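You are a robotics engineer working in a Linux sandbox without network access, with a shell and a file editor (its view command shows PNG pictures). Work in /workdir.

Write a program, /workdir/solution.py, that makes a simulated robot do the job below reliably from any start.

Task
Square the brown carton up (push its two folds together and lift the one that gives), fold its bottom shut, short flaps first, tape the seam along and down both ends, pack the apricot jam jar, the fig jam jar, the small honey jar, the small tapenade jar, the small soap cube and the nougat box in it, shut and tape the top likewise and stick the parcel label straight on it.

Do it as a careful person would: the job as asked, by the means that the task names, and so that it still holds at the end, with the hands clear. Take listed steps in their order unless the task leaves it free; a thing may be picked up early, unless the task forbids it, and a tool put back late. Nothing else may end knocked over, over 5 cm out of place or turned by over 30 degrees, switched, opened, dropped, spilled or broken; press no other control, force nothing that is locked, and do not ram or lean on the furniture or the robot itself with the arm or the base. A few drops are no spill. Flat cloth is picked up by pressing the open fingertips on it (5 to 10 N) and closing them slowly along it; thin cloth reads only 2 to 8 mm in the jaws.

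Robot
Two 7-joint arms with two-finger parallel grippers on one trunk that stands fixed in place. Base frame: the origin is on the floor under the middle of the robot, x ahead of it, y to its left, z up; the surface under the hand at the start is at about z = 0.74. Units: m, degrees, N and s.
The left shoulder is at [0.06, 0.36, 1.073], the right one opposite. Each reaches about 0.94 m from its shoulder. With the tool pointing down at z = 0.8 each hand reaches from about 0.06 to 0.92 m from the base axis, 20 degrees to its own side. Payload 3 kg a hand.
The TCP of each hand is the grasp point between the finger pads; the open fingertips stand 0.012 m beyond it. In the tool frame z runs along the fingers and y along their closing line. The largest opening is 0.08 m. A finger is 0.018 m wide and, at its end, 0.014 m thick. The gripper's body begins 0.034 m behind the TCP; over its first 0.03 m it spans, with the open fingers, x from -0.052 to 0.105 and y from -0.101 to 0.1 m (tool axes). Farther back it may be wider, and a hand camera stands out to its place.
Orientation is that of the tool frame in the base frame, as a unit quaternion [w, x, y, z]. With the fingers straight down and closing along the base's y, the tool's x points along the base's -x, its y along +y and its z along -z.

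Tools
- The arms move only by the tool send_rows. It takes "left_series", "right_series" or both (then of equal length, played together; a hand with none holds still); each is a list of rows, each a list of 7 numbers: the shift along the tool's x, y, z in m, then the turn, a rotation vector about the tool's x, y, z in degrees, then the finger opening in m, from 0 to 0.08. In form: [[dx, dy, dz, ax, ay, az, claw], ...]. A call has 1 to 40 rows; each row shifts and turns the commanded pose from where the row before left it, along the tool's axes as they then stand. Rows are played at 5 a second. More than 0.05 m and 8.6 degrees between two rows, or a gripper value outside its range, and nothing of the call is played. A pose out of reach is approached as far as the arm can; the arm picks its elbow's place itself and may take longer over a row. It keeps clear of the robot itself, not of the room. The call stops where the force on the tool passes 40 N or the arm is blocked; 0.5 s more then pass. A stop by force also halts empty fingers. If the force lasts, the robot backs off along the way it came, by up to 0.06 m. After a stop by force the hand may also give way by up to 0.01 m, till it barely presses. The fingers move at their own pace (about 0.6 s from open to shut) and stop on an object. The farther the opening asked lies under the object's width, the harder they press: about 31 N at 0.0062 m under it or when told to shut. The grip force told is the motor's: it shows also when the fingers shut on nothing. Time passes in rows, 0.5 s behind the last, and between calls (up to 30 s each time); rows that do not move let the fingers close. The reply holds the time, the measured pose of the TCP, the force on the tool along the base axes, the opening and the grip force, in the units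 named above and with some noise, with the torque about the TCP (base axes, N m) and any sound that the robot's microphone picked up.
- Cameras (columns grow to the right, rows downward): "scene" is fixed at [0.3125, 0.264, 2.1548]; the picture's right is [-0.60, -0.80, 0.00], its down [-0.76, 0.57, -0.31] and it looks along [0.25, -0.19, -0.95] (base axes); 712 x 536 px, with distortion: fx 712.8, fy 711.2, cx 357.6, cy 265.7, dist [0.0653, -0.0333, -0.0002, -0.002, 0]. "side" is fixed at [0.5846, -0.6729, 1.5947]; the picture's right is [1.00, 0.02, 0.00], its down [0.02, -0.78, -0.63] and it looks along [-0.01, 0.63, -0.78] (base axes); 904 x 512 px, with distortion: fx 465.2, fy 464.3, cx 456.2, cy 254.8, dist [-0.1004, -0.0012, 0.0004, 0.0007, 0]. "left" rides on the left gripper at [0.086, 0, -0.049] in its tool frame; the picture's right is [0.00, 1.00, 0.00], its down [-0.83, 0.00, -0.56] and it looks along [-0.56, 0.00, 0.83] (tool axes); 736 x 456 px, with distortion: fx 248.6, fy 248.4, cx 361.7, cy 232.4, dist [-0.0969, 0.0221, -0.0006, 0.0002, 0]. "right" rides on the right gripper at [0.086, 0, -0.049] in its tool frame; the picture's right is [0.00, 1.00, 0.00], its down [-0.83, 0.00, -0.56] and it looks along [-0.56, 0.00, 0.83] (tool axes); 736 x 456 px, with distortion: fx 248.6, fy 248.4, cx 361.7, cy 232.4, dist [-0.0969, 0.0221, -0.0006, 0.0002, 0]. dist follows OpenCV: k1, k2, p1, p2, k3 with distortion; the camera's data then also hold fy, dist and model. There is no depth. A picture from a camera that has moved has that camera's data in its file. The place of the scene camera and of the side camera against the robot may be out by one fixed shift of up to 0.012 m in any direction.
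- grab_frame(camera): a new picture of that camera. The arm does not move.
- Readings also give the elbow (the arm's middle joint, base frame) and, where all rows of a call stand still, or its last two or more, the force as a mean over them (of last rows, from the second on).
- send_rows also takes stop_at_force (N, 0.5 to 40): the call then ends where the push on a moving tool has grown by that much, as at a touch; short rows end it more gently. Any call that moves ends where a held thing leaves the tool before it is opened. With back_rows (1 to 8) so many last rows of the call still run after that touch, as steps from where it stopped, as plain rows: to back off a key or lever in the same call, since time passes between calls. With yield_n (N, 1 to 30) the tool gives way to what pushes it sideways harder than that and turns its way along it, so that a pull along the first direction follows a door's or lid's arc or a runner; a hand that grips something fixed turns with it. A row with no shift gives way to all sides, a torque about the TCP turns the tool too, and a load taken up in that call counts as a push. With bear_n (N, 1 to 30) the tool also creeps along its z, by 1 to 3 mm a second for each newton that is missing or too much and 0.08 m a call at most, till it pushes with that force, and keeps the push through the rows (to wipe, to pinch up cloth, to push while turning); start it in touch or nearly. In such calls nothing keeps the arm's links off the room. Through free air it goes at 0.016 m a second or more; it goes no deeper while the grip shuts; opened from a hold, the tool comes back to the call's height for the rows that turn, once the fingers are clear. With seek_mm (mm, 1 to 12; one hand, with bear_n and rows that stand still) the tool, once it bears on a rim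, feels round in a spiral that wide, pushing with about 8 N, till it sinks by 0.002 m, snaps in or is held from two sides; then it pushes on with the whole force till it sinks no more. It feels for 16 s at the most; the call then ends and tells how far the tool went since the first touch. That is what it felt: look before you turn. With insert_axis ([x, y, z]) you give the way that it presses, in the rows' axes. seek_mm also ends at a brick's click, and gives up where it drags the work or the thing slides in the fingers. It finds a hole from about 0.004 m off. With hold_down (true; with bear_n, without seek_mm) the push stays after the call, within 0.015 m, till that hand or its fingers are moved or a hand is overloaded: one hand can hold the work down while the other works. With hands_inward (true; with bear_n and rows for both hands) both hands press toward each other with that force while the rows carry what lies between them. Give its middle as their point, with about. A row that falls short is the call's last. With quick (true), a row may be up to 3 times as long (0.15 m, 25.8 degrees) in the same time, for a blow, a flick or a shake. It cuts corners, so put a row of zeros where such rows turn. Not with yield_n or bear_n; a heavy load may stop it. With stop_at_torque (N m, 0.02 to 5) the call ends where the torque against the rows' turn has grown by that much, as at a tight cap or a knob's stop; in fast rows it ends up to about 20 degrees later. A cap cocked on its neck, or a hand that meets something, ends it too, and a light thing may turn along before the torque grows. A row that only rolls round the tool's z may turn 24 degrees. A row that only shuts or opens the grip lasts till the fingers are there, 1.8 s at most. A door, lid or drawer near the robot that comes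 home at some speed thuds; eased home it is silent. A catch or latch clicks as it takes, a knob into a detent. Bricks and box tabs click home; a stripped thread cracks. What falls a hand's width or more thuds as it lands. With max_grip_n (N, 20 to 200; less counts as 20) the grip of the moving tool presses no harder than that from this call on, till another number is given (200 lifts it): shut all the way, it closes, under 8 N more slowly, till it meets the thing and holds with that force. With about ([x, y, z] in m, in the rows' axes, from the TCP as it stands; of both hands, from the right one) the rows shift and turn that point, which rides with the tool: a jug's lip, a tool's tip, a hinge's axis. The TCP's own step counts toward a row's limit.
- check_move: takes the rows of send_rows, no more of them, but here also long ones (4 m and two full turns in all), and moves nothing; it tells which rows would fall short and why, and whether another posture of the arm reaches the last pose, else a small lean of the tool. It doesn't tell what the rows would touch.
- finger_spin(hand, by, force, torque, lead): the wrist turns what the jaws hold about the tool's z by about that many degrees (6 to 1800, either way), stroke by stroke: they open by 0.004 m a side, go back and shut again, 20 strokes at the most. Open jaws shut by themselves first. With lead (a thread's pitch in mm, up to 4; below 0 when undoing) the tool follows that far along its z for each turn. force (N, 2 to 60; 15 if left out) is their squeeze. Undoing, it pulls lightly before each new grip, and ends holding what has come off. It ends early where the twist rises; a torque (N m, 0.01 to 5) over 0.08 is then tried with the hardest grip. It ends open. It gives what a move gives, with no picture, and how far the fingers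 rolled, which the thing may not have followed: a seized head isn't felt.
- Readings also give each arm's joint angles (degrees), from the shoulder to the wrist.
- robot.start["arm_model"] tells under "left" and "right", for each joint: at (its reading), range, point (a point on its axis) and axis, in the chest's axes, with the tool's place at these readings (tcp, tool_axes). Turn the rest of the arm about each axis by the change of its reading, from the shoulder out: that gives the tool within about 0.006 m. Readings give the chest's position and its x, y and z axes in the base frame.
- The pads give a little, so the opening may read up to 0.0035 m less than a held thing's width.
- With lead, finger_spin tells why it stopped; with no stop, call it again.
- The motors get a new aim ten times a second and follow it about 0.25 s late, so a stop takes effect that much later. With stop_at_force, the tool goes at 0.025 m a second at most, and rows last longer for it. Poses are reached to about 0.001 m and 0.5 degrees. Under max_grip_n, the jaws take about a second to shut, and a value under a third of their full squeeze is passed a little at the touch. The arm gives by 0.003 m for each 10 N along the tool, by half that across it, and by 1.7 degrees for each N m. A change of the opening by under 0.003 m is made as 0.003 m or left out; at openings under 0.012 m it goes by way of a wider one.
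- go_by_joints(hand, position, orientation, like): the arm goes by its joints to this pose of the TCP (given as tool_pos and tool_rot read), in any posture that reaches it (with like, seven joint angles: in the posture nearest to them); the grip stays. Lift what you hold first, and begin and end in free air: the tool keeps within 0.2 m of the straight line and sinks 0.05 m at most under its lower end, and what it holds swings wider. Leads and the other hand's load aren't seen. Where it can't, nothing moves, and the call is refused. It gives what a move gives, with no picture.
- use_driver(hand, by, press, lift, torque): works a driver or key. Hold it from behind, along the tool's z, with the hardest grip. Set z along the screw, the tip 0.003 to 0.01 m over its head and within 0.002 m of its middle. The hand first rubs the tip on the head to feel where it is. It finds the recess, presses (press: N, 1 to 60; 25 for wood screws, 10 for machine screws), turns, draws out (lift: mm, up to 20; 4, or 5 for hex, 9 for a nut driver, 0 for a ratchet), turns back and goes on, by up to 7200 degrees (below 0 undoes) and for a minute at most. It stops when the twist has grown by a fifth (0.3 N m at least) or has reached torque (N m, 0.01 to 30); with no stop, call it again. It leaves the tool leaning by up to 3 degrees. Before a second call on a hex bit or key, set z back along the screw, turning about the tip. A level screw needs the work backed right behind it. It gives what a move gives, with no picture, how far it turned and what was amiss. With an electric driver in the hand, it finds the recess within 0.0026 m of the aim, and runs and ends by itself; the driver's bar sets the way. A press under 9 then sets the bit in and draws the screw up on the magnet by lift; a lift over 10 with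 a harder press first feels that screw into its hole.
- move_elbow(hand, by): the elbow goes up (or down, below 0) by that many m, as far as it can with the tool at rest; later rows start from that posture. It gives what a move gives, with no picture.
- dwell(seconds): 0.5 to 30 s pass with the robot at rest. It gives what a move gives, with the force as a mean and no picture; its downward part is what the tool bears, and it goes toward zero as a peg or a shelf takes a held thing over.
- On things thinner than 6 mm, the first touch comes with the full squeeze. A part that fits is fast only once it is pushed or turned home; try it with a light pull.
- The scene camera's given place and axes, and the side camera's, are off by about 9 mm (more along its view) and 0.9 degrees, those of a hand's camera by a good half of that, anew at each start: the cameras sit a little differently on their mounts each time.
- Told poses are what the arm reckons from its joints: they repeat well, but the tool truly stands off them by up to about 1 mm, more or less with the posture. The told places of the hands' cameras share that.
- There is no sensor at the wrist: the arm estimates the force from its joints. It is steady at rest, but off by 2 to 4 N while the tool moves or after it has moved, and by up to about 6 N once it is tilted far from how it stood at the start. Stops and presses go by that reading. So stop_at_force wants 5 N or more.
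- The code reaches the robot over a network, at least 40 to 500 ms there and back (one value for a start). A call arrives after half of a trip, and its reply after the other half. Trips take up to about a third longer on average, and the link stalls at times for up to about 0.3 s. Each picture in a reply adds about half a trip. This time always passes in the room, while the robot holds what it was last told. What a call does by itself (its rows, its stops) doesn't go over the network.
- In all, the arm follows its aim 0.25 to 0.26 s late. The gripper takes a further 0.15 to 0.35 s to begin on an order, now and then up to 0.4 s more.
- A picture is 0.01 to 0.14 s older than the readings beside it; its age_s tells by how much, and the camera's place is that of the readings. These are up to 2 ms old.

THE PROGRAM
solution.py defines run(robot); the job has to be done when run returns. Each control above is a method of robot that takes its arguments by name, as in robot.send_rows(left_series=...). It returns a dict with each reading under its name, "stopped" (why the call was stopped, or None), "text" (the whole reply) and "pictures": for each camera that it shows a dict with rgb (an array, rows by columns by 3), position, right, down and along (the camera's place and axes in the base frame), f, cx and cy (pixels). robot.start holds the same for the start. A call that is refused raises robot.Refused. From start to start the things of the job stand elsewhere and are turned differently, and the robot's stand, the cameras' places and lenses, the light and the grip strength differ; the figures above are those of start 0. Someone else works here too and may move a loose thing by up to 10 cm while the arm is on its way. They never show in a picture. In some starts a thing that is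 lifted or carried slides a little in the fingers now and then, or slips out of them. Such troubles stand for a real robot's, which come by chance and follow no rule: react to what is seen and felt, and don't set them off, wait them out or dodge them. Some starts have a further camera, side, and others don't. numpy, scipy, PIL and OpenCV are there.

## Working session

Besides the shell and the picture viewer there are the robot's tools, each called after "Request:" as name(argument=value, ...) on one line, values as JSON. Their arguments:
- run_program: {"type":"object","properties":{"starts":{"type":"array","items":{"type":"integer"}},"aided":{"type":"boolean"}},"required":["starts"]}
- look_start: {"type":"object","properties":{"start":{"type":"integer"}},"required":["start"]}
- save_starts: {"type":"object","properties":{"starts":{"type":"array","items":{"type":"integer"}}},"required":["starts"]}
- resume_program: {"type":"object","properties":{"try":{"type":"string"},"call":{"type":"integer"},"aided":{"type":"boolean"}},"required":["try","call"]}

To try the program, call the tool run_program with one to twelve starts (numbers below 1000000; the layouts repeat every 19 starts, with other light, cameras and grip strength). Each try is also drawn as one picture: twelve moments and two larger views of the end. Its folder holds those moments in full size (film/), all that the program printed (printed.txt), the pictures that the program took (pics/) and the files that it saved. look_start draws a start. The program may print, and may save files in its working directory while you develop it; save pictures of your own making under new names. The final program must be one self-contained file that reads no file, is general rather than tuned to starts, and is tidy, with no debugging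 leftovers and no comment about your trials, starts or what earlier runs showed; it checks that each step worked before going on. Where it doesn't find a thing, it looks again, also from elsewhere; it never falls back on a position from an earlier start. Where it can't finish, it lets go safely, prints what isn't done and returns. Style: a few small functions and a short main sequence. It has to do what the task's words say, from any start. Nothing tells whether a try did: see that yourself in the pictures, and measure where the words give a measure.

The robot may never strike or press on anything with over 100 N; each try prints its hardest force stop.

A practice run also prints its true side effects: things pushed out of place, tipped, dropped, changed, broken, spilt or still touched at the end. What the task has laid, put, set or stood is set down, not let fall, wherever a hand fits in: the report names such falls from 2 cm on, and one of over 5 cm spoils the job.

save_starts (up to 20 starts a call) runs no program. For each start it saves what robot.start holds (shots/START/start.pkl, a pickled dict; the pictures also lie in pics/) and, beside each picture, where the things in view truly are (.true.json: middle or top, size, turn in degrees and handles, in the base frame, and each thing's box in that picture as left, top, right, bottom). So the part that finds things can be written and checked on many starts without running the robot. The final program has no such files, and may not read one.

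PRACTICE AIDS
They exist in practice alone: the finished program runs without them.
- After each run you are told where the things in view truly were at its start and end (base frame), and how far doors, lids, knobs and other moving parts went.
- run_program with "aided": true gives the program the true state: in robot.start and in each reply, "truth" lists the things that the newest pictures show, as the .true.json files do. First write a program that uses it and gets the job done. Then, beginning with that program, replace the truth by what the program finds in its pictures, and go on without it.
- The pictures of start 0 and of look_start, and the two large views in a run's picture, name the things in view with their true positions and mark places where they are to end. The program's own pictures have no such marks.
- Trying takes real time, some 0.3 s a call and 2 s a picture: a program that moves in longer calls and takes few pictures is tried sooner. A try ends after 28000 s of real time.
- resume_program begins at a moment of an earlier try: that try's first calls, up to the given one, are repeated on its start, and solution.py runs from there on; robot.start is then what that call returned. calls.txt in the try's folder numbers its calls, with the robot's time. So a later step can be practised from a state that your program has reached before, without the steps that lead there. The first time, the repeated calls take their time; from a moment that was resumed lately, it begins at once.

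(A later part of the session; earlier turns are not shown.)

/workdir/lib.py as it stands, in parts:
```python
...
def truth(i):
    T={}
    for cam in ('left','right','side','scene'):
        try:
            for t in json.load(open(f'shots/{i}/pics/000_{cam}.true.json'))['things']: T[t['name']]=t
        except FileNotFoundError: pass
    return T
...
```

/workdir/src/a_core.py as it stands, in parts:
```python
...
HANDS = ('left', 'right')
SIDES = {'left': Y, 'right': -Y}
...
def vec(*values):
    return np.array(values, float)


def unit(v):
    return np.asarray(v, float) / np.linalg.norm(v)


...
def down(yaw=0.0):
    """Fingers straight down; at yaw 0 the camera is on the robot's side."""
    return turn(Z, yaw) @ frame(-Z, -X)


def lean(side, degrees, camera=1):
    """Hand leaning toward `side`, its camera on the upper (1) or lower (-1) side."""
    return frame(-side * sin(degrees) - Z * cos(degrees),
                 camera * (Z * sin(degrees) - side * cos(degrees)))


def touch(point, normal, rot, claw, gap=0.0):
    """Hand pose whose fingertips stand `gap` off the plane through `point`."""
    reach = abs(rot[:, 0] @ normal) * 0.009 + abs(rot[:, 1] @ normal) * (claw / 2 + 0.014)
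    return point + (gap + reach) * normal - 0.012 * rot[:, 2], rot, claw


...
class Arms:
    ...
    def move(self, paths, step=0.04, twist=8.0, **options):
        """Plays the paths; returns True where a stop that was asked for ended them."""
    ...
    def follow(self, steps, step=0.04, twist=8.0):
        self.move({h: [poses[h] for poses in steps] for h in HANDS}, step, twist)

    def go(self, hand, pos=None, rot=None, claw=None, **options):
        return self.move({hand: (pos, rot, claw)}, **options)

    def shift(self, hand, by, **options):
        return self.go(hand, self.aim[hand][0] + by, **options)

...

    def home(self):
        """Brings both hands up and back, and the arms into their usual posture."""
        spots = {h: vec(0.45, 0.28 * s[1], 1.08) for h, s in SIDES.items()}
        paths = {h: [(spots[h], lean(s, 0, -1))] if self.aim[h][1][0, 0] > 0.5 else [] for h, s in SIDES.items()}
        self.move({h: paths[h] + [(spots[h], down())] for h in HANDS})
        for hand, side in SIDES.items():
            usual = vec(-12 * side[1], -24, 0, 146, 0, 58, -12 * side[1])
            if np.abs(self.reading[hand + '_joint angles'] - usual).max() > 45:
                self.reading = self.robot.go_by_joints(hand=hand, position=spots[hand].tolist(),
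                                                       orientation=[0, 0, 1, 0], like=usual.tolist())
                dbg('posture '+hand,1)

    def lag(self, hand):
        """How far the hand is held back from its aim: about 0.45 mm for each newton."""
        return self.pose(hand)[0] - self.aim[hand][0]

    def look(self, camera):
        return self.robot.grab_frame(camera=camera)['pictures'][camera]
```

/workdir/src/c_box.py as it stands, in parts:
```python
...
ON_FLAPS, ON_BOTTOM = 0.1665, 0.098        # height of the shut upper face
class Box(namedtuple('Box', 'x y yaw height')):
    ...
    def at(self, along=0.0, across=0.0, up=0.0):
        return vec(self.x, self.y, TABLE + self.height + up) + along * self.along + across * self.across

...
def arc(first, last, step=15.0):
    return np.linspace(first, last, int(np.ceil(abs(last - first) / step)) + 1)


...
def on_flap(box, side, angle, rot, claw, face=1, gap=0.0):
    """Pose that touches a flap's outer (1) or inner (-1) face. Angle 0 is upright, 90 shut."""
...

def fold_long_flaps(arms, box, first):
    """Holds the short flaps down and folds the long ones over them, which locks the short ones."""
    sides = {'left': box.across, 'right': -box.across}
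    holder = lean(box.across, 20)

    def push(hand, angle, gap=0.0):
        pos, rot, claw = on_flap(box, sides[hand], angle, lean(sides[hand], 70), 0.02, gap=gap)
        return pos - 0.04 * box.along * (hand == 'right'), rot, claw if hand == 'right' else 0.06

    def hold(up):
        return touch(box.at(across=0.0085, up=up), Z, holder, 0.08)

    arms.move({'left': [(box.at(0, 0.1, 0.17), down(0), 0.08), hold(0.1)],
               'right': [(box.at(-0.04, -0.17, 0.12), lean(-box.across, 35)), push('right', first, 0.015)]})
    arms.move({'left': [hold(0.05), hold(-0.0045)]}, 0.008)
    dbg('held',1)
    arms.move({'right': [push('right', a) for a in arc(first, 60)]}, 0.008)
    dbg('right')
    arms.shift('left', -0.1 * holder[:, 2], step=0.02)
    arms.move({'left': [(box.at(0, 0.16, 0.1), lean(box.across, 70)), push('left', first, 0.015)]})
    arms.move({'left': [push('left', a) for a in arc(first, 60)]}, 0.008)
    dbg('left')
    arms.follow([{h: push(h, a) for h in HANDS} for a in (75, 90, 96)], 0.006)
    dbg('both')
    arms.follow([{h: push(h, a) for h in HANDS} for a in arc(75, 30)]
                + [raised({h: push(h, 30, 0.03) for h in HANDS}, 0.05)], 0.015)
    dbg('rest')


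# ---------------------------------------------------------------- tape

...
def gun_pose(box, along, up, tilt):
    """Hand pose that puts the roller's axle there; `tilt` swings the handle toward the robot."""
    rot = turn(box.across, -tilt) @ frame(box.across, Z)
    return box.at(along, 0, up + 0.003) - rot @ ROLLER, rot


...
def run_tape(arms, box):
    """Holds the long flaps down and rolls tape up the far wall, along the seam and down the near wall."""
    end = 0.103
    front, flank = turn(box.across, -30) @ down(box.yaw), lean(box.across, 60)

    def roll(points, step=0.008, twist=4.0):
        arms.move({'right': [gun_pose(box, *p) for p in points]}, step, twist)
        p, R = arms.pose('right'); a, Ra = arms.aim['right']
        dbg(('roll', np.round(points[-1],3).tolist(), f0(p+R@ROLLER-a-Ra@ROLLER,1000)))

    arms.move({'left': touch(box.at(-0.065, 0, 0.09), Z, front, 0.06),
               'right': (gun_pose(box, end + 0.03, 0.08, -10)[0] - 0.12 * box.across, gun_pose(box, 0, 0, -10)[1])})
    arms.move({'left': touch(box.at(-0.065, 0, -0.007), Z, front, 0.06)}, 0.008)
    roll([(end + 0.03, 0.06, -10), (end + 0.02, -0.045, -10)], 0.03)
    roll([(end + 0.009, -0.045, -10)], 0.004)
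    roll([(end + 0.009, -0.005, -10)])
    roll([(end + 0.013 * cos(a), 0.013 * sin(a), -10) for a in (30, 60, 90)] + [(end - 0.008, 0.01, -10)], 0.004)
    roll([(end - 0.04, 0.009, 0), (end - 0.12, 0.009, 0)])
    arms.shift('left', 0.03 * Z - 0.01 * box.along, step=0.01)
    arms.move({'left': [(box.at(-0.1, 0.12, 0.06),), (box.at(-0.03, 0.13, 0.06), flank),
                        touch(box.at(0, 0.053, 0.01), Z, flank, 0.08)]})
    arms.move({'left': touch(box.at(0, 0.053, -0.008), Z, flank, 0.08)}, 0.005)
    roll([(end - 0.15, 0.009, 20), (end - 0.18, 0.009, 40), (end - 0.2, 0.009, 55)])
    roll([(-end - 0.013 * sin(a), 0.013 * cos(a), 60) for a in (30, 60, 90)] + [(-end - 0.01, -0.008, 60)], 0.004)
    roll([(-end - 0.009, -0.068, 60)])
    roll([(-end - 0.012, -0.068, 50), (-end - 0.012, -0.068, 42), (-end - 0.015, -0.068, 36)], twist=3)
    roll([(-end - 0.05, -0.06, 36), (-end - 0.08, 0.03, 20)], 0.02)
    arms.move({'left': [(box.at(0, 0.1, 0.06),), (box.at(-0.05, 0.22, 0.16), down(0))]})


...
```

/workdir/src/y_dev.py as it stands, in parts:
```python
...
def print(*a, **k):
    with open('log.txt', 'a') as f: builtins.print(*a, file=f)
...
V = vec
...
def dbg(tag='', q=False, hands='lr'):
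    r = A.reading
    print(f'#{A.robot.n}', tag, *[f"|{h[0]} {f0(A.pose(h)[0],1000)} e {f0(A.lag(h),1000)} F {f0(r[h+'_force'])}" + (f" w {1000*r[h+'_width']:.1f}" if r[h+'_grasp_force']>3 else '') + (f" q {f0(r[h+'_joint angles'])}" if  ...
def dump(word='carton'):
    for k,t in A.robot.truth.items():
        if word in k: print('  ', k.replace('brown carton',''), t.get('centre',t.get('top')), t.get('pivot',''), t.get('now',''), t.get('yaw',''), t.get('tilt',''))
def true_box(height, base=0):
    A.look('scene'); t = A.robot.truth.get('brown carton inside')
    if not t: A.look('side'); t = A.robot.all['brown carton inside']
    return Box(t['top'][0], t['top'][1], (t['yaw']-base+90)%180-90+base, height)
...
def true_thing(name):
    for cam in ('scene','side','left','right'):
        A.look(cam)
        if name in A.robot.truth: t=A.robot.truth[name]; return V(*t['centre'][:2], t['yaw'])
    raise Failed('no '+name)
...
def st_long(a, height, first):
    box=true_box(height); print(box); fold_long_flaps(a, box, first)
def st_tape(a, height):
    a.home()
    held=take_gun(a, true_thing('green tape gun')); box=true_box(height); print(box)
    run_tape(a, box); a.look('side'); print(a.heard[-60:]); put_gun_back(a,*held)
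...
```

Request:
resume_program(try="030_start13", call=256, aided=true)

```text
start 13: the program ran to its end; ended at 550 s after 22 calls; force stops 0; side effects: none; picture: runs/033_start13/film.png
truly, at the start (base frame, m): brown carton middle [0.579, 0.154, 0.741], turned -90.0 degrees; apricot jam jar middle [0.694, 0.478, 0.774], turned -47.0 degrees; brown carton inside top [0.537, 0.154, 0.813], turned -90.0 degrees; fig jam jar middle [0.75, 0.419, 0.774], turned -47.0 degrees; small honey jar middle [0.756, 0.537, 0.774], turned -47.0 degrees; small tapenade jar middle [0.812, 0.477, 0.774], turned -47.0 degrees; small soap cube middle [0.632, 0.42, 0.767], turned -47.0 degrees; nougat box middle [0.688, 0.36, 0.765], turned -47.0 degrees; parcel label middle [0.64, -0.364, 0.815], turned -76.0 degrees; brown carton back top flap middle [0.663, 0.015, 0.75], turned to 0.0 degrees (shut 90.0, open 0.0); brown carton back wall middle [0.58, 0.014, 0.75], turned to 178.0 degrees (shut 90.0, open 0.0); goods tray middle [0.722, 0.449, 0.748], turned -47.0 degrees; green tape gun middle [0.619, -0.202, 0.769], turned -2.0 degrees; brown carton back bottom flap middle [0.497, 0.013, 0.75], turned to 0.0 degrees (shut 90.0, open 0.0); brown carton front top flap middle [0.662, 0.155, 0.741], turned to 0.0 degrees (shut 90.0, open 0.0); brown carton left bottom flap middle [0.499, 0.183, 0.747], turned to 0.0 degrees (shut 90.0, open 0.0)
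truly, at the end (base frame, m): brown carton middle [0.573, 0.113, 0.789], turned 0.0 degrees; apricot jam jar middle [0.641, 0.012, 0.775], turned -45.0 degrees; brown carton inside top [0.573, 0.041, 0.747], turned 0.0 degrees; fig jam jar middle [0.642, 0.077, 0.775], turned -45.0 degrees; small honey jar middle [0.505, 0.012, 0.775], turned -45.0 degrees; small tapenade jar middle [0.505, 0.079, 0.775], turned -46.0 degrees; small soap cube middle [0.573, 0.012, 0.765], turned -90.0 degrees; nougat box middle [0.574, 0.078, 0.763], turned -90.0 degrees; parcel label middle [0.64, -0.364, 0.815], turned -76.0 degrees; brown carton front top flap middle [0.573, 0.092, 0.865], turned to 36.2 degrees (shut 90.0, open 0.0); brown carton back top flap middle [0.573, -0.01, 0.865], turned to 35.8 degrees (shut 90.0, open 0.0); brown carton back wall middle [0.573, -0.031, 0.789], turned to 90.3 degrees (shut 90.0, open 0.0); brown carton left top flap middle [0.444, 0.041, 0.856], turned to -50.1 degrees (shut 90.0, open 0.0); brown carton right top flap middle [0.702, 0.041, 0.855], turned to -51.3 degrees (shut 90.0, open 0.0); brown carton front bottom flap middle [0.573, 0.077, 0.741], turned to 90.0 degrees (shut 90.0, open 0.0); brown carton back bottom flap middle [0.573, 0.005, 0.741], turned to 90.0 degrees (shut 90.0, open 0.0)
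truly, parts that move: brown carton back top flap turns from 90 (shut) to 0 (open) degrees: 0 at the start, -75.6 to 106.7 on the way, 35.8 at the end; brown carton back wall turns from 90 (shut) to 0 (open) degrees: 178 at the start, 90.3 to 178 on the way, 90.3 at the end; brown carton back bottom flap turns from 90 (shut) to 0 (open) degrees: 0 at the start, 0 to 90 on the way, 90 at the end; brown carton front top flap turns from 90 (shut) to 0 (open) degrees: 0 at the start, -76 to 107 on the way, 36.2 at the end; brown carton left bottom flap turns from 90 (shut) to 0 (open) degrees: 0 at the start, 0 to 89.7 on the way, 89.7 at the end; brown carton left top flap turns from 90 (shut) to 0 (open) degrees: -50.1 at the start, -50.1 to -50.1 on the way, -50.1 at the end; brown carton left wall turns from 90 (shut) to 0 (open) degrees: 89.7 at the start, 89.7 to 89.7 on the way, 89.7 at the end; brown carton front bottom flap turns from 90 (shut) to 0 (open) degrees: 90.1 at the start, 90 to 90.1 on the way, 90 at the end
```

```bash
cd /workdir && ./L | sed 's/|l.*|r/|r/'
```

```text
runs/033_start13 09:30:18
#258 posture right |r 450,-280,1080 e -0,0,-0 F -1,2,-2 q 11,-27,0,144,0,62,12 | th 90 BT:-76 FT:-76 LT:-50 in 573,41,747 y0 t90
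#260 ('at', -30, 0) |r 573,-74,887 e -0,-0,-1 F 0,-2,-2 | th 90 BB:90 BT:-31 FB:90 FT:-30 LT:-50 RT:-51 in 573,41,747 y0 t90
#261 rest |r 573,-106,839 e -0,-0,-0 F -2,0,0 | th 90 BB:90 BT:-57 FB:90 FT:-57 in 573,41,747 y0 t90
#262 ('at', 0, 0) |r 573,-46,900 e -0,0,-0 F 1,-3,-1 | th 90 BB:90 FB:90 LT:-50 RT:-51 in 573,41,747 y0 t90
#263 rest |r 573,-106,839 e -0,-1,-0 F 1,-1,-1 | th 90 BB:90 BT:-28 FB:90 FT:-27 in 573,41,747 y0 t90
#265 ('at', 0, 10) |r 573,-46,900 e 0,0,0 F 0,-1,-1 | th 90 BB:90 FB:90 LT:-50 RT:-51 in 573,41,747 y0 t90
#266 rest |r 573,-105,840 e 0,1,0 F -1,0,-2 | th 90 BB:90 BT:-22 FB:90 FT:-22 in 573,41,747 y0 t90
#267 ('at', 45, 0) |r 573,-5,883 e 0,0,-0 F -1,-0,2 | th 90 BB:90 BT:46 FB:90 FT:46 LT:-50 RT:-51 in 573,41,747 y0 t90
#268 rest |r 573,-82,881 e 0,0,-0 F 2,0,-1 | th 90 BB:90 BT:9 FB:90 FT:9 LT:-50 in 573,41,747 y0 t90
#269 ('at', 90, 0) |r 573,3,855 e 0,0,2 F 0,-0,2 | th 90 BB:90 BT:86 FB:90 FT:87 in 573,41,747 y0 t90
#270 rest |r 574,-41,901 e 1,0,0 F 1,-1,0 | th 90 BB:90 BT:16 FB:90 FT:16 LT:-50 RT:-51 in 573,41,747 y0 t90
#272 ('at', 90, 3) |r 573,3,854 e 0,-0,1 F 1,-1,4 | th 90 BB:90 BT:88 FB:90 FT:87 in 573,41,747 y0 t90
#273 rest |r 573,-41,901 e -0,-0,-0 F -1,2,1 | th 90 BB:90 BT:27 FB:90 FT:26 LT:-50 RT:-51 in 573,41,747 y0 t90
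#275 ('at', 90, 15) |r 573,3,854 e 0,0,1 F 0,-0,4 | th 90 BB:90 BT:88 FB:90 FT:88 in 573,41,747 y0 t90
#276 rest |r 573,-41,901 e -0,-0,-0 F -1,0,0 | th 90 BB:90 BT:30 FB:90 FT:30 LT:-50 RT:-51 in 573,41,747 y0 t90
#277 ('at', 110, 0) |r 572,4,843 e -0,1,2 F -0,1,4 | th 90 BB:90 BT:107 FB:90 FT:107 in 573,41,747 y0 t90
#278 rest |r 573,-20,898 e -0,-0,-0 F 1,-0,-2 | th 90 BB:90 BT:36 FB:90 FT:36 LT:-50 RT:-51 in 573,41,747 y0 t90
```

```bash
cd /workdir && python - <<'EOF'
s=open('src/c_box.py').read()
i=s.index('def fold_long_flaps'); j=s.index('# ---------------------------------------------------------------- tape')
s=s[:i]+'''def on_seam(box, up):
    """Left hand with one finger on each long flap, out of the way of the tape's far half."""
    return touch(box.at(-0.06, 0, up), Z, lean(unit(box.across - box.along), 30, -1), 0.06)


def fold_long_flaps(arms, box, first):
    """Holds the short flaps down and folds the long ones over them; the left hand keeps them shut."""
    holder = lean(box.across, 20)

    def hold(up):
        return touch(box.at(across=0.0085, up=up), Z, holder, 0.08)

    def right(angle, gap=0.0):
        pos, rot, claw = on_flap(box, -box.across, angle, lean(-box.across, 70), 0.02, gap=gap)
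        return pos + 0.04 * box.along, rot, claw

    def left(angle, gap=0.0):
        return on_flap(box, box.across, angle, lean(box.across, 30, -1), 0.06, gap=gap)

    arms.move({'left': [(box.at(0, 0.1, 0.17), down(), 0.08), hold(0.1)],
               'right': [(box.at(0.04, -0.17, 0.12), down()), right(first, 0.015)]})
    arms.move({'left': [hold(0.05), hold(-0.0045)]}, 0.008)
    dbg('held',1)
    arms.move({'right': [right(a) for a in arc(first, 60)]}, 0.008)
    dbg('right')
    arms.shift('left', -0.11 * holder[:, 2], step=0.02)
    arms.move({'left': [(box.at(-0.02, 0.16, 0.15), down()), (box.at(0, 0.15, 0.13), left(first)[1]), left(first, 0.015)]})
    arms.move({'left': [left(a) for a in arc(first, 60)]}, 0.008)
    dbg('left',1)
    arms.follow([{'left': left(a), 'right': right(a)} for a in (75, 90, 94)], 0.006)
    dbg('both')
    arms.move({'left': [left(84), on_seam(box, 0.004), on_seam(box, -0.007)]}, 0.008, 6)
    dbg('swung',1)
    arms.move({'right': [right(80), (box.at(0.04, -0.15, 0.12),)]}, 0.025)
    dbg('rest')


'''+s[j:]
i=s.index("    front, flank ="); j=s.index("    def roll(")
s=s[:i]+"    flank = lean(box.across, 45, -1)\n\n"+s[j:]
i=s.index("    arms.move({'left': touch(box.at(-0.065, 0, 0.09)"); j=s.index("    roll([(end + 0.03, 0.06")
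s=s[:i]+"    arms.go('right', gun_pose(box, end + 0.03, 0.08, -10)[0] - 0.12 * box.across, gun_pose(box, 0, 0, -10)[1])\n"+s[j:]
i=s.index("    roll([(end - 0.04, 0.009, 0)"); j=s.index("    roll([(-end - 0.013 * sin")
s=s[:i]+'''    roll([(end - 0.04, 0.009, -5), (end - 0.07, 0.009, -5)])
    arms.move({'left': [on_seam(box, 0.004), touch(box.at(-0.02, 0.053, 0.004), Z, flank, 0.08),
                        touch(box.at(-0.02, 0.053, -0.008), Z, flank, 0.08)]}, 0.01, 6)
    dbg('flank')
    roll([(end - 0.12, 0.009, 0), (end - 0.15, 0.009, 20), (end - 0.18, 0.009, 40), (end - 0.2, 0.009, 55)])
'''+s[j:]
s=s.replace("(box.at(-0.05, 0.22, 0.16), down(0))]})","(box.at(-0.05, 0.22, 0.2), lean(Y, 0, -1))]})")
open('src/c_box.py','w').write(s)
s=open('src/a_core.py').read()
i=s.index('    def home(');j=s.index('    def lag(')
s=s[:i]+'''    def home(self, hands=HANDS):
        """Brings the hands up and back, and the arms into their usual posture."""
        spots = {h: vec(0.45, 0, 1.08) + 0.28 * SIDES[h] for h in hands}
        paths = {h: [(spots[h], lean(SIDES[h], 0, -1))] * int(self.aim[h][1][0, 0] > 0.5) for h in hands}
        self.move({h: paths[h] + [(spots[h], down())] for h in hands})
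        for hand in hands:
            usual = vec(0, -27, 0, 144, 0, 62, 0) - 11 * SIDES[hand][1] * vec(1, 0, 0, 0, 0, 0, 1)
            if np.abs(self.reading[hand + '_joint angles'] - usual).max() > 45:
                self.reading = self.robot.go_by_joints(hand=hand, position=spots[hand].tolist(),
                                                       orientation=[0, 0, 1, 0], like=usual.tolist())
                dbg('posture '+hand,1)

'''+s[j:]
open('src/a_core.py','w').write(s)
s=open('src/y_dev.py').read()
s=s.replace("    a.home()\n    held","    a.home(['right'])\n    held")
open('src/y_dev.py','w').write(s)
EOF
cat > e.py <<'EOF'
CALL0=268
def experiment(a):
    st_long(a, ON_BOTTOM, -30); st_tape(a, ON_BOTTOM)
    box=true_box(ON_BOTTOM); a.home()
    a.go('left',box.at(-0.2,0,0.1),down(0)); a.look('left'); a.go('left',box.at(-0.1,0.3,0.2),down(0))
    a.go('right',box.at(0.1,-0.1,0.2),down(90));a.go('right',box.at(0.13,0,0.1),down(179)); a.look('right'); a.go('right',box.at(0.1,-0.1,0.2),down(90)); a.home()
    t=true_thing('parcel label'); a.go('right',V(t[0]-0.08,t[1],0.93),down(0)); a.look('right'); dump('label'); dump('feed'); print(a.robot.truth['parcel label'])
    a.go('right',V(t[0]-0.12,t[1],0.87),lean(-X,20,-1)); a.look('right'); a.look('side')
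EOF
./B; sed -n 264,270p runs/032*/calls.txt
```

```text
264 493.1 s grab_frame
265 496.6 s send_rows
266 500.0 s send_rows
267 502.4 s send_rows
268 505.7 s send_rows
269 505.8 s grab_frame
270 511.4 s send_rows
```

Request:
resume_program(try="032_start13", call=268, aided=true)

```text
start 13: the program ran to its end; ended at 636 s after 58 calls; force stops 0; side effects: none; picture: runs/034_start13/film.png
truly, at the start (base frame, m): brown carton middle [0.579, 0.154, 0.741], turned -90.0 degrees; apricot jam jar middle [0.694, 0.478, 0.774], turned -47.0 degrees; brown carton inside top [0.537, 0.154, 0.813], turned -90.0 degrees; fig jam jar middle [0.75, 0.419, 0.774], turned -47.0 degrees; small honey jar middle [0.756, 0.537, 0.774], turned -47.0 degrees; small tapenade jar middle [0.812, 0.477, 0.774], turned -47.0 degrees; small soap cube middle [0.632, 0.42, 0.767], turned -47.0 degrees; nougat box middle [0.688, 0.36, 0.765], turned -47.0 degrees; parcel label middle [0.64, -0.364, 0.815], turned -76.0 degrees; brown carton back top flap middle [0.663, 0.015, 0.75], turned to 0.0 degrees (shut 90.0, open 0.0); brown carton back wall middle [0.58, 0.014, 0.75], turned to 178.0 degrees (shut 90.0, open 0.0); goods tray middle [0.722, 0.449, 0.748], turned -47.0 degrees; green tape gun middle [0.619, -0.202, 0.769], turned -2.0 degrees; brown carton back bottom flap middle [0.497, 0.013, 0.75], turned to 0.0 degrees (shut 90.0, open 0.0); brown carton front top flap middle [0.662, 0.155, 0.741], turned to 0.0 degrees (shut 90.0, open 0.0); brown carton left bottom flap middle [0.499, 0.183, 0.747], turned to 0.0 degrees (shut 90.0, open 0.0)
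truly, at the end (base frame, m): brown carton middle [0.573, 0.113, 0.789], turned 0.0 degrees; parcel label middle [0.64, -0.364, 0.815], turned -76.0 degrees; label feeder middle [0.665, -0.358, 0.777], turned -76.0 degrees; green tape gun middle [0.622, -0.198, 0.769], turned -2.0 degrees; brown carton front top flap middle [0.573, 0.077, 0.836], turned to 90.3 degrees (shut 90.0, open 0.0); brown carton back wall middle [0.573, -0.03, 0.789], turned to 90.2 degrees (shut 90.0, open 0.0); brown carton left top flap middle [0.507, 0.041, 0.833], turned to 90.0 degrees (shut 90.0, open 0.0); brown carton back top flap middle [0.573, 0.005, 0.836], turned to 90.2 degrees (shut 90.0, open 0.0); brown carton left wall middle [0.471, 0.041, 0.789], turned to 89.8 degrees (shut 90.0, open 0.0); brown carton right top flap middle [0.639, 0.041, 0.833], turned to 90.0 degrees (shut 90.0, open 0.0); brown carton back bottom flap middle [0.573, 0.005, 0.741], turned to 90.0 degrees (shut 90.0, open 0.0); brown carton right wall middle [0.675, 0.041, 0.789], turned to 89.8 degrees (shut 90.0, open 0.0)
truly, parts that move: brown carton back top flap turns from 90 (shut) to 0 (open) degrees: 0 at the start, -75.6 to 90.3 on the way, 90.2 at the end; brown carton back wall turns from 90 (shut) to 0 (open) degrees: 178 at the start, 90.2 to 178 on the way, 90.2 at the end; brown carton back bottom flap turns from 90 (shut) to 0 (open) degrees: 0 at the start, 0 to 90 on the way, 90 at the end; brown carton front top flap turns from 90 (shut) to 0 (open) degrees: 0 at the start, -76 to 90.3 on the way, 90.3 at the end; brown carton left bottom flap turns from 90 (shut) to 0 (open) degrees: 0 at the start, 0 to 89.7 on the way, 89.7 at the end; brown carton left top flap turns from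 90 (shut) to 0 (open) degrees: -50.1 at the start, -50.1 to 113.6 on the way, 90 at the end; brown carton left wall turns from 90 (shut) to 0 (open) degrees: 89.7 at the start, 89.7 to 89.8 on the way, 89.8 at the end; brown carton front bottom flap turns from 90 (shut) to 0 (open) degrees: 90.1 at the start, 90 to 90.1 on the way, 90 at the end
```

```bash
cd /workdir && ./L
```

```text
runs/034_start13 09:37:45
Box(x=0.573, y=0.041, yaw=0.0, height=0.098)
#271 held |l 572,53,848 e -1,-0,0 F -2,1,3 q 9,27,21,123,21,24,98 |r 612,-89,875 e -1,0,-1 F 1,-1,-0 q -4,34,18,116,82,59,35 | th 90 BB:90 BT:-28 FB:90 FT:-26 LT:91 RT:90 in 573,41,747 y0 t90
#272 right |l 572,54,848 e -1,-0,1 F -1,-0,3 |r 611,-6,869 e -2,2,0 F 2,-2,5 | th 90 BT:61 FB:90 FT:-26 LT:90 RT:90 in 573,41,747 y0 t90
#275 left |l 572,81,871 e -1,-1,1 F -0,-0,3 q 1,23,25,126,42,27,-104 |r 611,-7,869 e -2,1,0 F -0,-2,3 q 2,38,21,111,87,52,36 | th 90 BT:61 FB:90 FT:59 LT:88 RT:88 in 573,41,747 y0 t90
#276 both |l 571,78,853 e -2,-0,2 F 0,1,4 |r 611,1,850 e -2,2,2 F 0,-1,6 | th 90 BT:90 FB:90 FT:90 LT:90 RT:90 in 573,41,747 y0 t90
#277 swung |l 508,46,852 e -1,1,6 F 3,1,16 q -8,35,55,133,73,-23,-89 |r 611,1,850 e -2,2,2 F 1,-1,6 q 2,41,21,109,87,52,34 | th 90 BT:90 FT:90 LT:90 RT:90 in 573,41,747 y0 t90
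#278 rest |l 508,46,852 e -1,1,6 F 4,2,16 |r 612,-108,957 e -1,1,-1 F 1,1,0 | th 90 BT:90 FB:90 FT:90 LB:90 LT:90 in 573,41,747 y0 t90
#286 gun |l 507,46,852 e -1,0,6 F 2,2,17 |r 573,-214,770 e -1,-0,0 F -1,1,0 w 21.9 | th 90 BT:90 FT:90 LT:90 RT:90 t90
Box(x=0.573, y=0.041, yaw=0.0, height=0.098)
#291 ('roll', [.123, -.045, -10.0], '-0,1,0') |l 507,46,852 e -1,0,6 F 2,2,17 |r 762,42,976 e -1,1,0 F 2,-0,-4 w 21.9 | th 90 BT:90 FT:90 LT:90 RT:90 t90
#292 ('roll', [.112, -.045, -10.0], '2,0,-1') |l 507,46,852 e -1,0,6 F 2,2,18 |r 751,42,976 e -0,1,0 F 3,0,-3 w 21.9 | th 90 BT:90 FT:90 LT:90 RT:90 t90
#293 ('roll', [.112, -.005, -10.0], '2,1,-1') |l 507,46,852 e -1,0,6 F 1,2,18 |r 751,42,1015 e 0,1,-0 F 5,-0,-4 w 21.9 | th 90 BT:90 FT:90 LT:90 RT:90 t90
#294 ('roll', [.095, .01, -10.0], '-2,-0,0') |l 507,46,852 e -1,0,6 F 1,2,19 |r 733,42,1030 e -1,1,0 F 1,2,-4 w 21.9 | th 90 BT:90 FT:90 LT:90 RT:90 t90
#295 ('roll', [.033, .009, -5.0], '-2,1,0') |l 507,46,852 e -1,0,6 F 3,1,17 |r 655,42,1034 e -1,1,-0 F 2,-2,-2 w 21.9 | th 90 BT:90 FT:90 LT:90 RT:90 t90
 NOTE 296 ['heard: snap, rip']
#296 flank |l 552,102,852 e -1,0,7 F -4,0,19 |r 655,42,1034 e -1,1,0 F 2,-1,-2 w 21.9 | th 90 BT:90 FT:90 LT:90 RT:90 t90
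 NOTE 297 ['heard: rip, rip, rip, rip']
#298 ('roll', [-.097, .009, 55.0], '-2,0,0') |l 552,103,852 e -1,0,7 F -4,1,21 |r 340,41,987 e -1,0,1 F 0,0,-4 w 21.9 | th 90 BT:90 FT:90 LT:90 RT:90 t90
#299 ('roll', [-.113, -.008, 60.0], '-3,-0,-1') |l 552,103,852 e -1,0,7 F -4,0,21 |r 312,41,957 e -2,-0,1 F -1,-1,-2 w 21.9 | th 90 BT:90 FT:90 LT:90 RT:90 t90
#300 ('roll', [-.112, -.068, 60.0], '-4,0,-0') |l 552,103,852 e -1,0,7 F -4,0,20 |r 313,42,898 e -2,1,1 F -1,-1,-4 w 21.9 | th 90 BT:90 FT:90 LT:90 RT:90 t90
 NOTE 301 ['heard: snap, rip, snap']
#301 ('roll', [-.118, -.068, 36.0], '-3,0,1') |l 552,103,852 e -1,0,7 F -4,0,20 |r 370,42,946 e -3,1,1 F -4,-2,-1 w 21.9 | th 90 BT:90 FT:90 LT:90 RT:90 t90
#302 ('roll', [-.183, .03, 20.0], '0,0,1') |l 552,103,852 e -1,0,7 F -3,0,19 |r 357,41,1061 e -1,0,1 F 2,0,-3 w 21.9 | th 90 BT:90 FT:90 LT:90 RT:90 t90
rd: snap, ripheard: rip, rip, rip, ripheard: snap, rip, snap
#312 posture left |l 450,280,1080 e -0,0,0 F -0,1,1 q -6,-28,16,144,8,63,5 |r 451,-279,1081 e 1,1,1 F 0,1,-0 q -20,-30,28,144,15,65,-2 | th 90 BT:90 FT:90 LT:90 RT:90 t90
 parcel label [.64, -.364, .815] -76.0 0
 label feeder [.665, -.358, .777] -76.0 0
 label feeder [.665, -.358, .777] -76.0 0
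{'name': 'parcel label', 'centre': [.64, -.364, .815], 'size': [.076, .114, .0], 'yaw': -76.0, 'tilt': 0, 'foot_top_z': [.814, .816]}
```

```bash
cd /workdir; ls; cat B L; wc -l src/*.py e.py; cat src/a_core.py
```

```text
B
L
__pycache__
base.py
crop.py
e.py
kin.py
lib.py
mont.py
pics
runs
shots
solution.py
sq.py
src
start0
t.py
t2.py
v
#!/bin/bash
cat src/*.py e.py > solution.py; python -m pyflakes solution.py 2>/dev/null | grep -v "unused\|redefin" ; python -m py_compile solution.py
#!/bin/bash
R=$(ls -d runs/* | tail -1); echo $R $(date +%T); cat $(find $R -name log.txt) | sed -e 's/[BFLR][BT]:-\?0 //g' -e 's/ 0\./ ./g;s/-0\./-./g;s/\[0\./[./g;s/  */ /g' | cut -c1-${1:-220}
  145 src/a_core.py
  296 src/c_box.py
   96 src/y_dev.py
    8 e.py
  545 total
"""Erect a carton, tape its bottom, pack six goods, tape its top and label it."""
from collections import namedtuple

import cv2
import numpy as np
from scipy.optimize import least_squares
from scipy.spatial.transform import Rotation

X, Y, Z = np.eye(3)
HANDS = ('left', 'right')
SIDES = {'left': Y, 'right': -Y}
TABLE = 0.74


class Failed(Exception):
    """A step did not work and cannot be put right."""


# ---------------------------------------------------------------- geometry

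def vec(*values):
    return np.array(values, float)


def unit(v):
    return np.asarray(v, float) / np.linalg.norm(v)


def sin(degrees):
    return np.sin(np.radians(degrees))


def cos(degrees):
    return np.cos(np.radians(degrees))


def turn(axis, degrees):
    return Rotation.from_rotvec(unit(axis) * np.radians(degrees)).as_matrix()


def frame(z, x):
    return np.column_stack([x, np.cross(z, x), z])


def down(yaw=0.0):
    """Fingers straight down; at yaw 0 the camera is on the robot's side."""
    return turn(Z, yaw) @ frame(-Z, -X)


def lean(side, degrees, camera=1):
    """Hand leaning toward `side`, its camera on the upper (1) or lower (-1) side."""
    return frame(-side * sin(degrees) - Z * cos(degrees),
                 camera * (Z * sin(degrees) - side * cos(degrees)))


def touch(point, normal, rot, claw, gap=0.0):
    """Hand pose whose fingertips stand `gap` off the plane through `point`."""
    reach = abs(rot[:, 0] @ normal) * 0.009 + abs(rot[:, 1] @ normal) * (claw / 2 + 0.014)
    return point + (gap + reach) * normal - 0.012 * rot[:, 2], rot, claw


# ---------------------------------------------------------------- motion

class Arms:
    """Moves both hands through waypoints (position, rotation, opening); None keeps a value."""

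    def __init__(self, robot):
        self.robot, self.reading = robot, robot.start
        self.aim = {h: self.pose(h) for h in HANDS}
        self.claw = {h: min(0.08, max(0.0, self.width(h))) for h in HANDS}
        self.heard = ''

    def pose(self, hand):
        w, x, y, z = self.reading[hand + '_tool_rot']
        return vec(*self.reading[hand + '_tool_pos']), Rotation.from_quat([x, y, z, w]).as_matrix()

    def width(self, hand):
        return self.reading[hand + '_width']

    def rows(self, paths, step, twist):
        rows = {h: [] for h in paths}
        for k in range(max(map(len, paths.values()))):
            legs, count = {}, 1
            for hand, path in paths.items():
                old = (*self.aim[hand], self.claw[hand])
                asked = (*(path[k] if k < len(path) else ()), None, None, None)
                pos, rot, claw = (o if a is None else a for o, a in zip(old, asked))
                spin = Rotation.from_matrix(old[1].T @ rot).as_rotvec()
                legs[hand] = old[1], pos - old[0], spin, claw
                size = max(np.linalg.norm(pos - old[0]) / step, np.degrees(np.linalg.norm(spin)) / twist)
                count = max(count, int(np.ceil(size - 1e-6)))
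                self.aim[hand], self.claw[hand] = (pos, rot), claw
            for hand, (rot, shift, spin, claw) in legs.items():
                for i in range(count):
                    axes = rot @ Rotation.from_rotvec(spin * i / count).as_matrix()
                    rows[hand].append(np.r_[axes.T @ shift / count, np.degrees(spin) / count, claw].tolist())
        return rows

    def move(self, paths, step=0.04, twist=8.0, **options):
        """Plays the paths; returns True where a stop that was asked for ended them."""
        paths = {h: p if isinstance(p, list) else [p] for h, p in paths.items()}
        rows = self.rows(paths, step, twist)
        for first in range(0, len(rows[next(iter(rows))]), 40):
            series = {h + '_series': r[first:first + 40] for h, r in rows.items()}
            self.reading = self.robot.send_rows(**series, **options)
            text, stopped = self.reading['text'], self.reading['stopped']
            self.heard += ' '.join(line for line in text.splitlines() if line.startswith('heard'))
            if stopped or 'out of reach' in text:
                self.aim.update({h: self.pose(h) for h in paths})
                if stopped and 'stop_at_force' in options:
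                    return True
                raise Failed(stopped or 'a pose was out of reach')
        return False

    def follow(self, steps, step=0.04, twist=8.0):
        self.move({h: [poses[h] for poses in steps] for h in HANDS}, step, twist)

    def go(self, hand, pos=None, rot=None, claw=None, **options):
        return self.move({hand: (pos, rot, claw)}, **options)

    def shift(self, hand, by, **options):
        return self.go(hand, self.aim[hand][0] + by, **options)

    def grip(self, hand, claw):
        self.move({hand: [(None, None, claw), (), (), ()]})
        return self.width(hand)

    def home(self, hands=HANDS):
        """Brings the hands up and back, and the arms into their usual posture."""
        spots = {h: vec(0.45, 0, 1.08) + 0.28 * SIDES[h] for h in hands}
        paths = {h: [(spots[h], lean(SIDES[h], 0, -1))] * int(self.aim[h][1][0, 0] > 0.5) for h in hands}
        self.move({h: paths[h] + [(spots[h], down())] for h in hands})
        for hand in hands:
            usual = vec(0, -27, 0, 144, 0, 62, 0) - 11 * SIDES[hand][1] * vec(1, 0, 0, 0, 0, 0, 1)
            if np.abs(self.reading[hand + '_joint angles'] - usual).max() > 45:
                self.reading = self.robot.go_by_joints(hand=hand, position=spots[hand].tolist(),
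                                                       orientation=[0, 0, 1, 0], like=usual.tolist())
                dbg('posture '+hand,1)

    def lag(self, hand):
        """How far the hand is held back from its aim: about 0.45 mm for each newton."""
        return self.pose(hand)[0] - self.aim[hand][0]

    def look(self, camera):
        return self.robot.grab_frame(camera=camera)['pictures'][camera]
```

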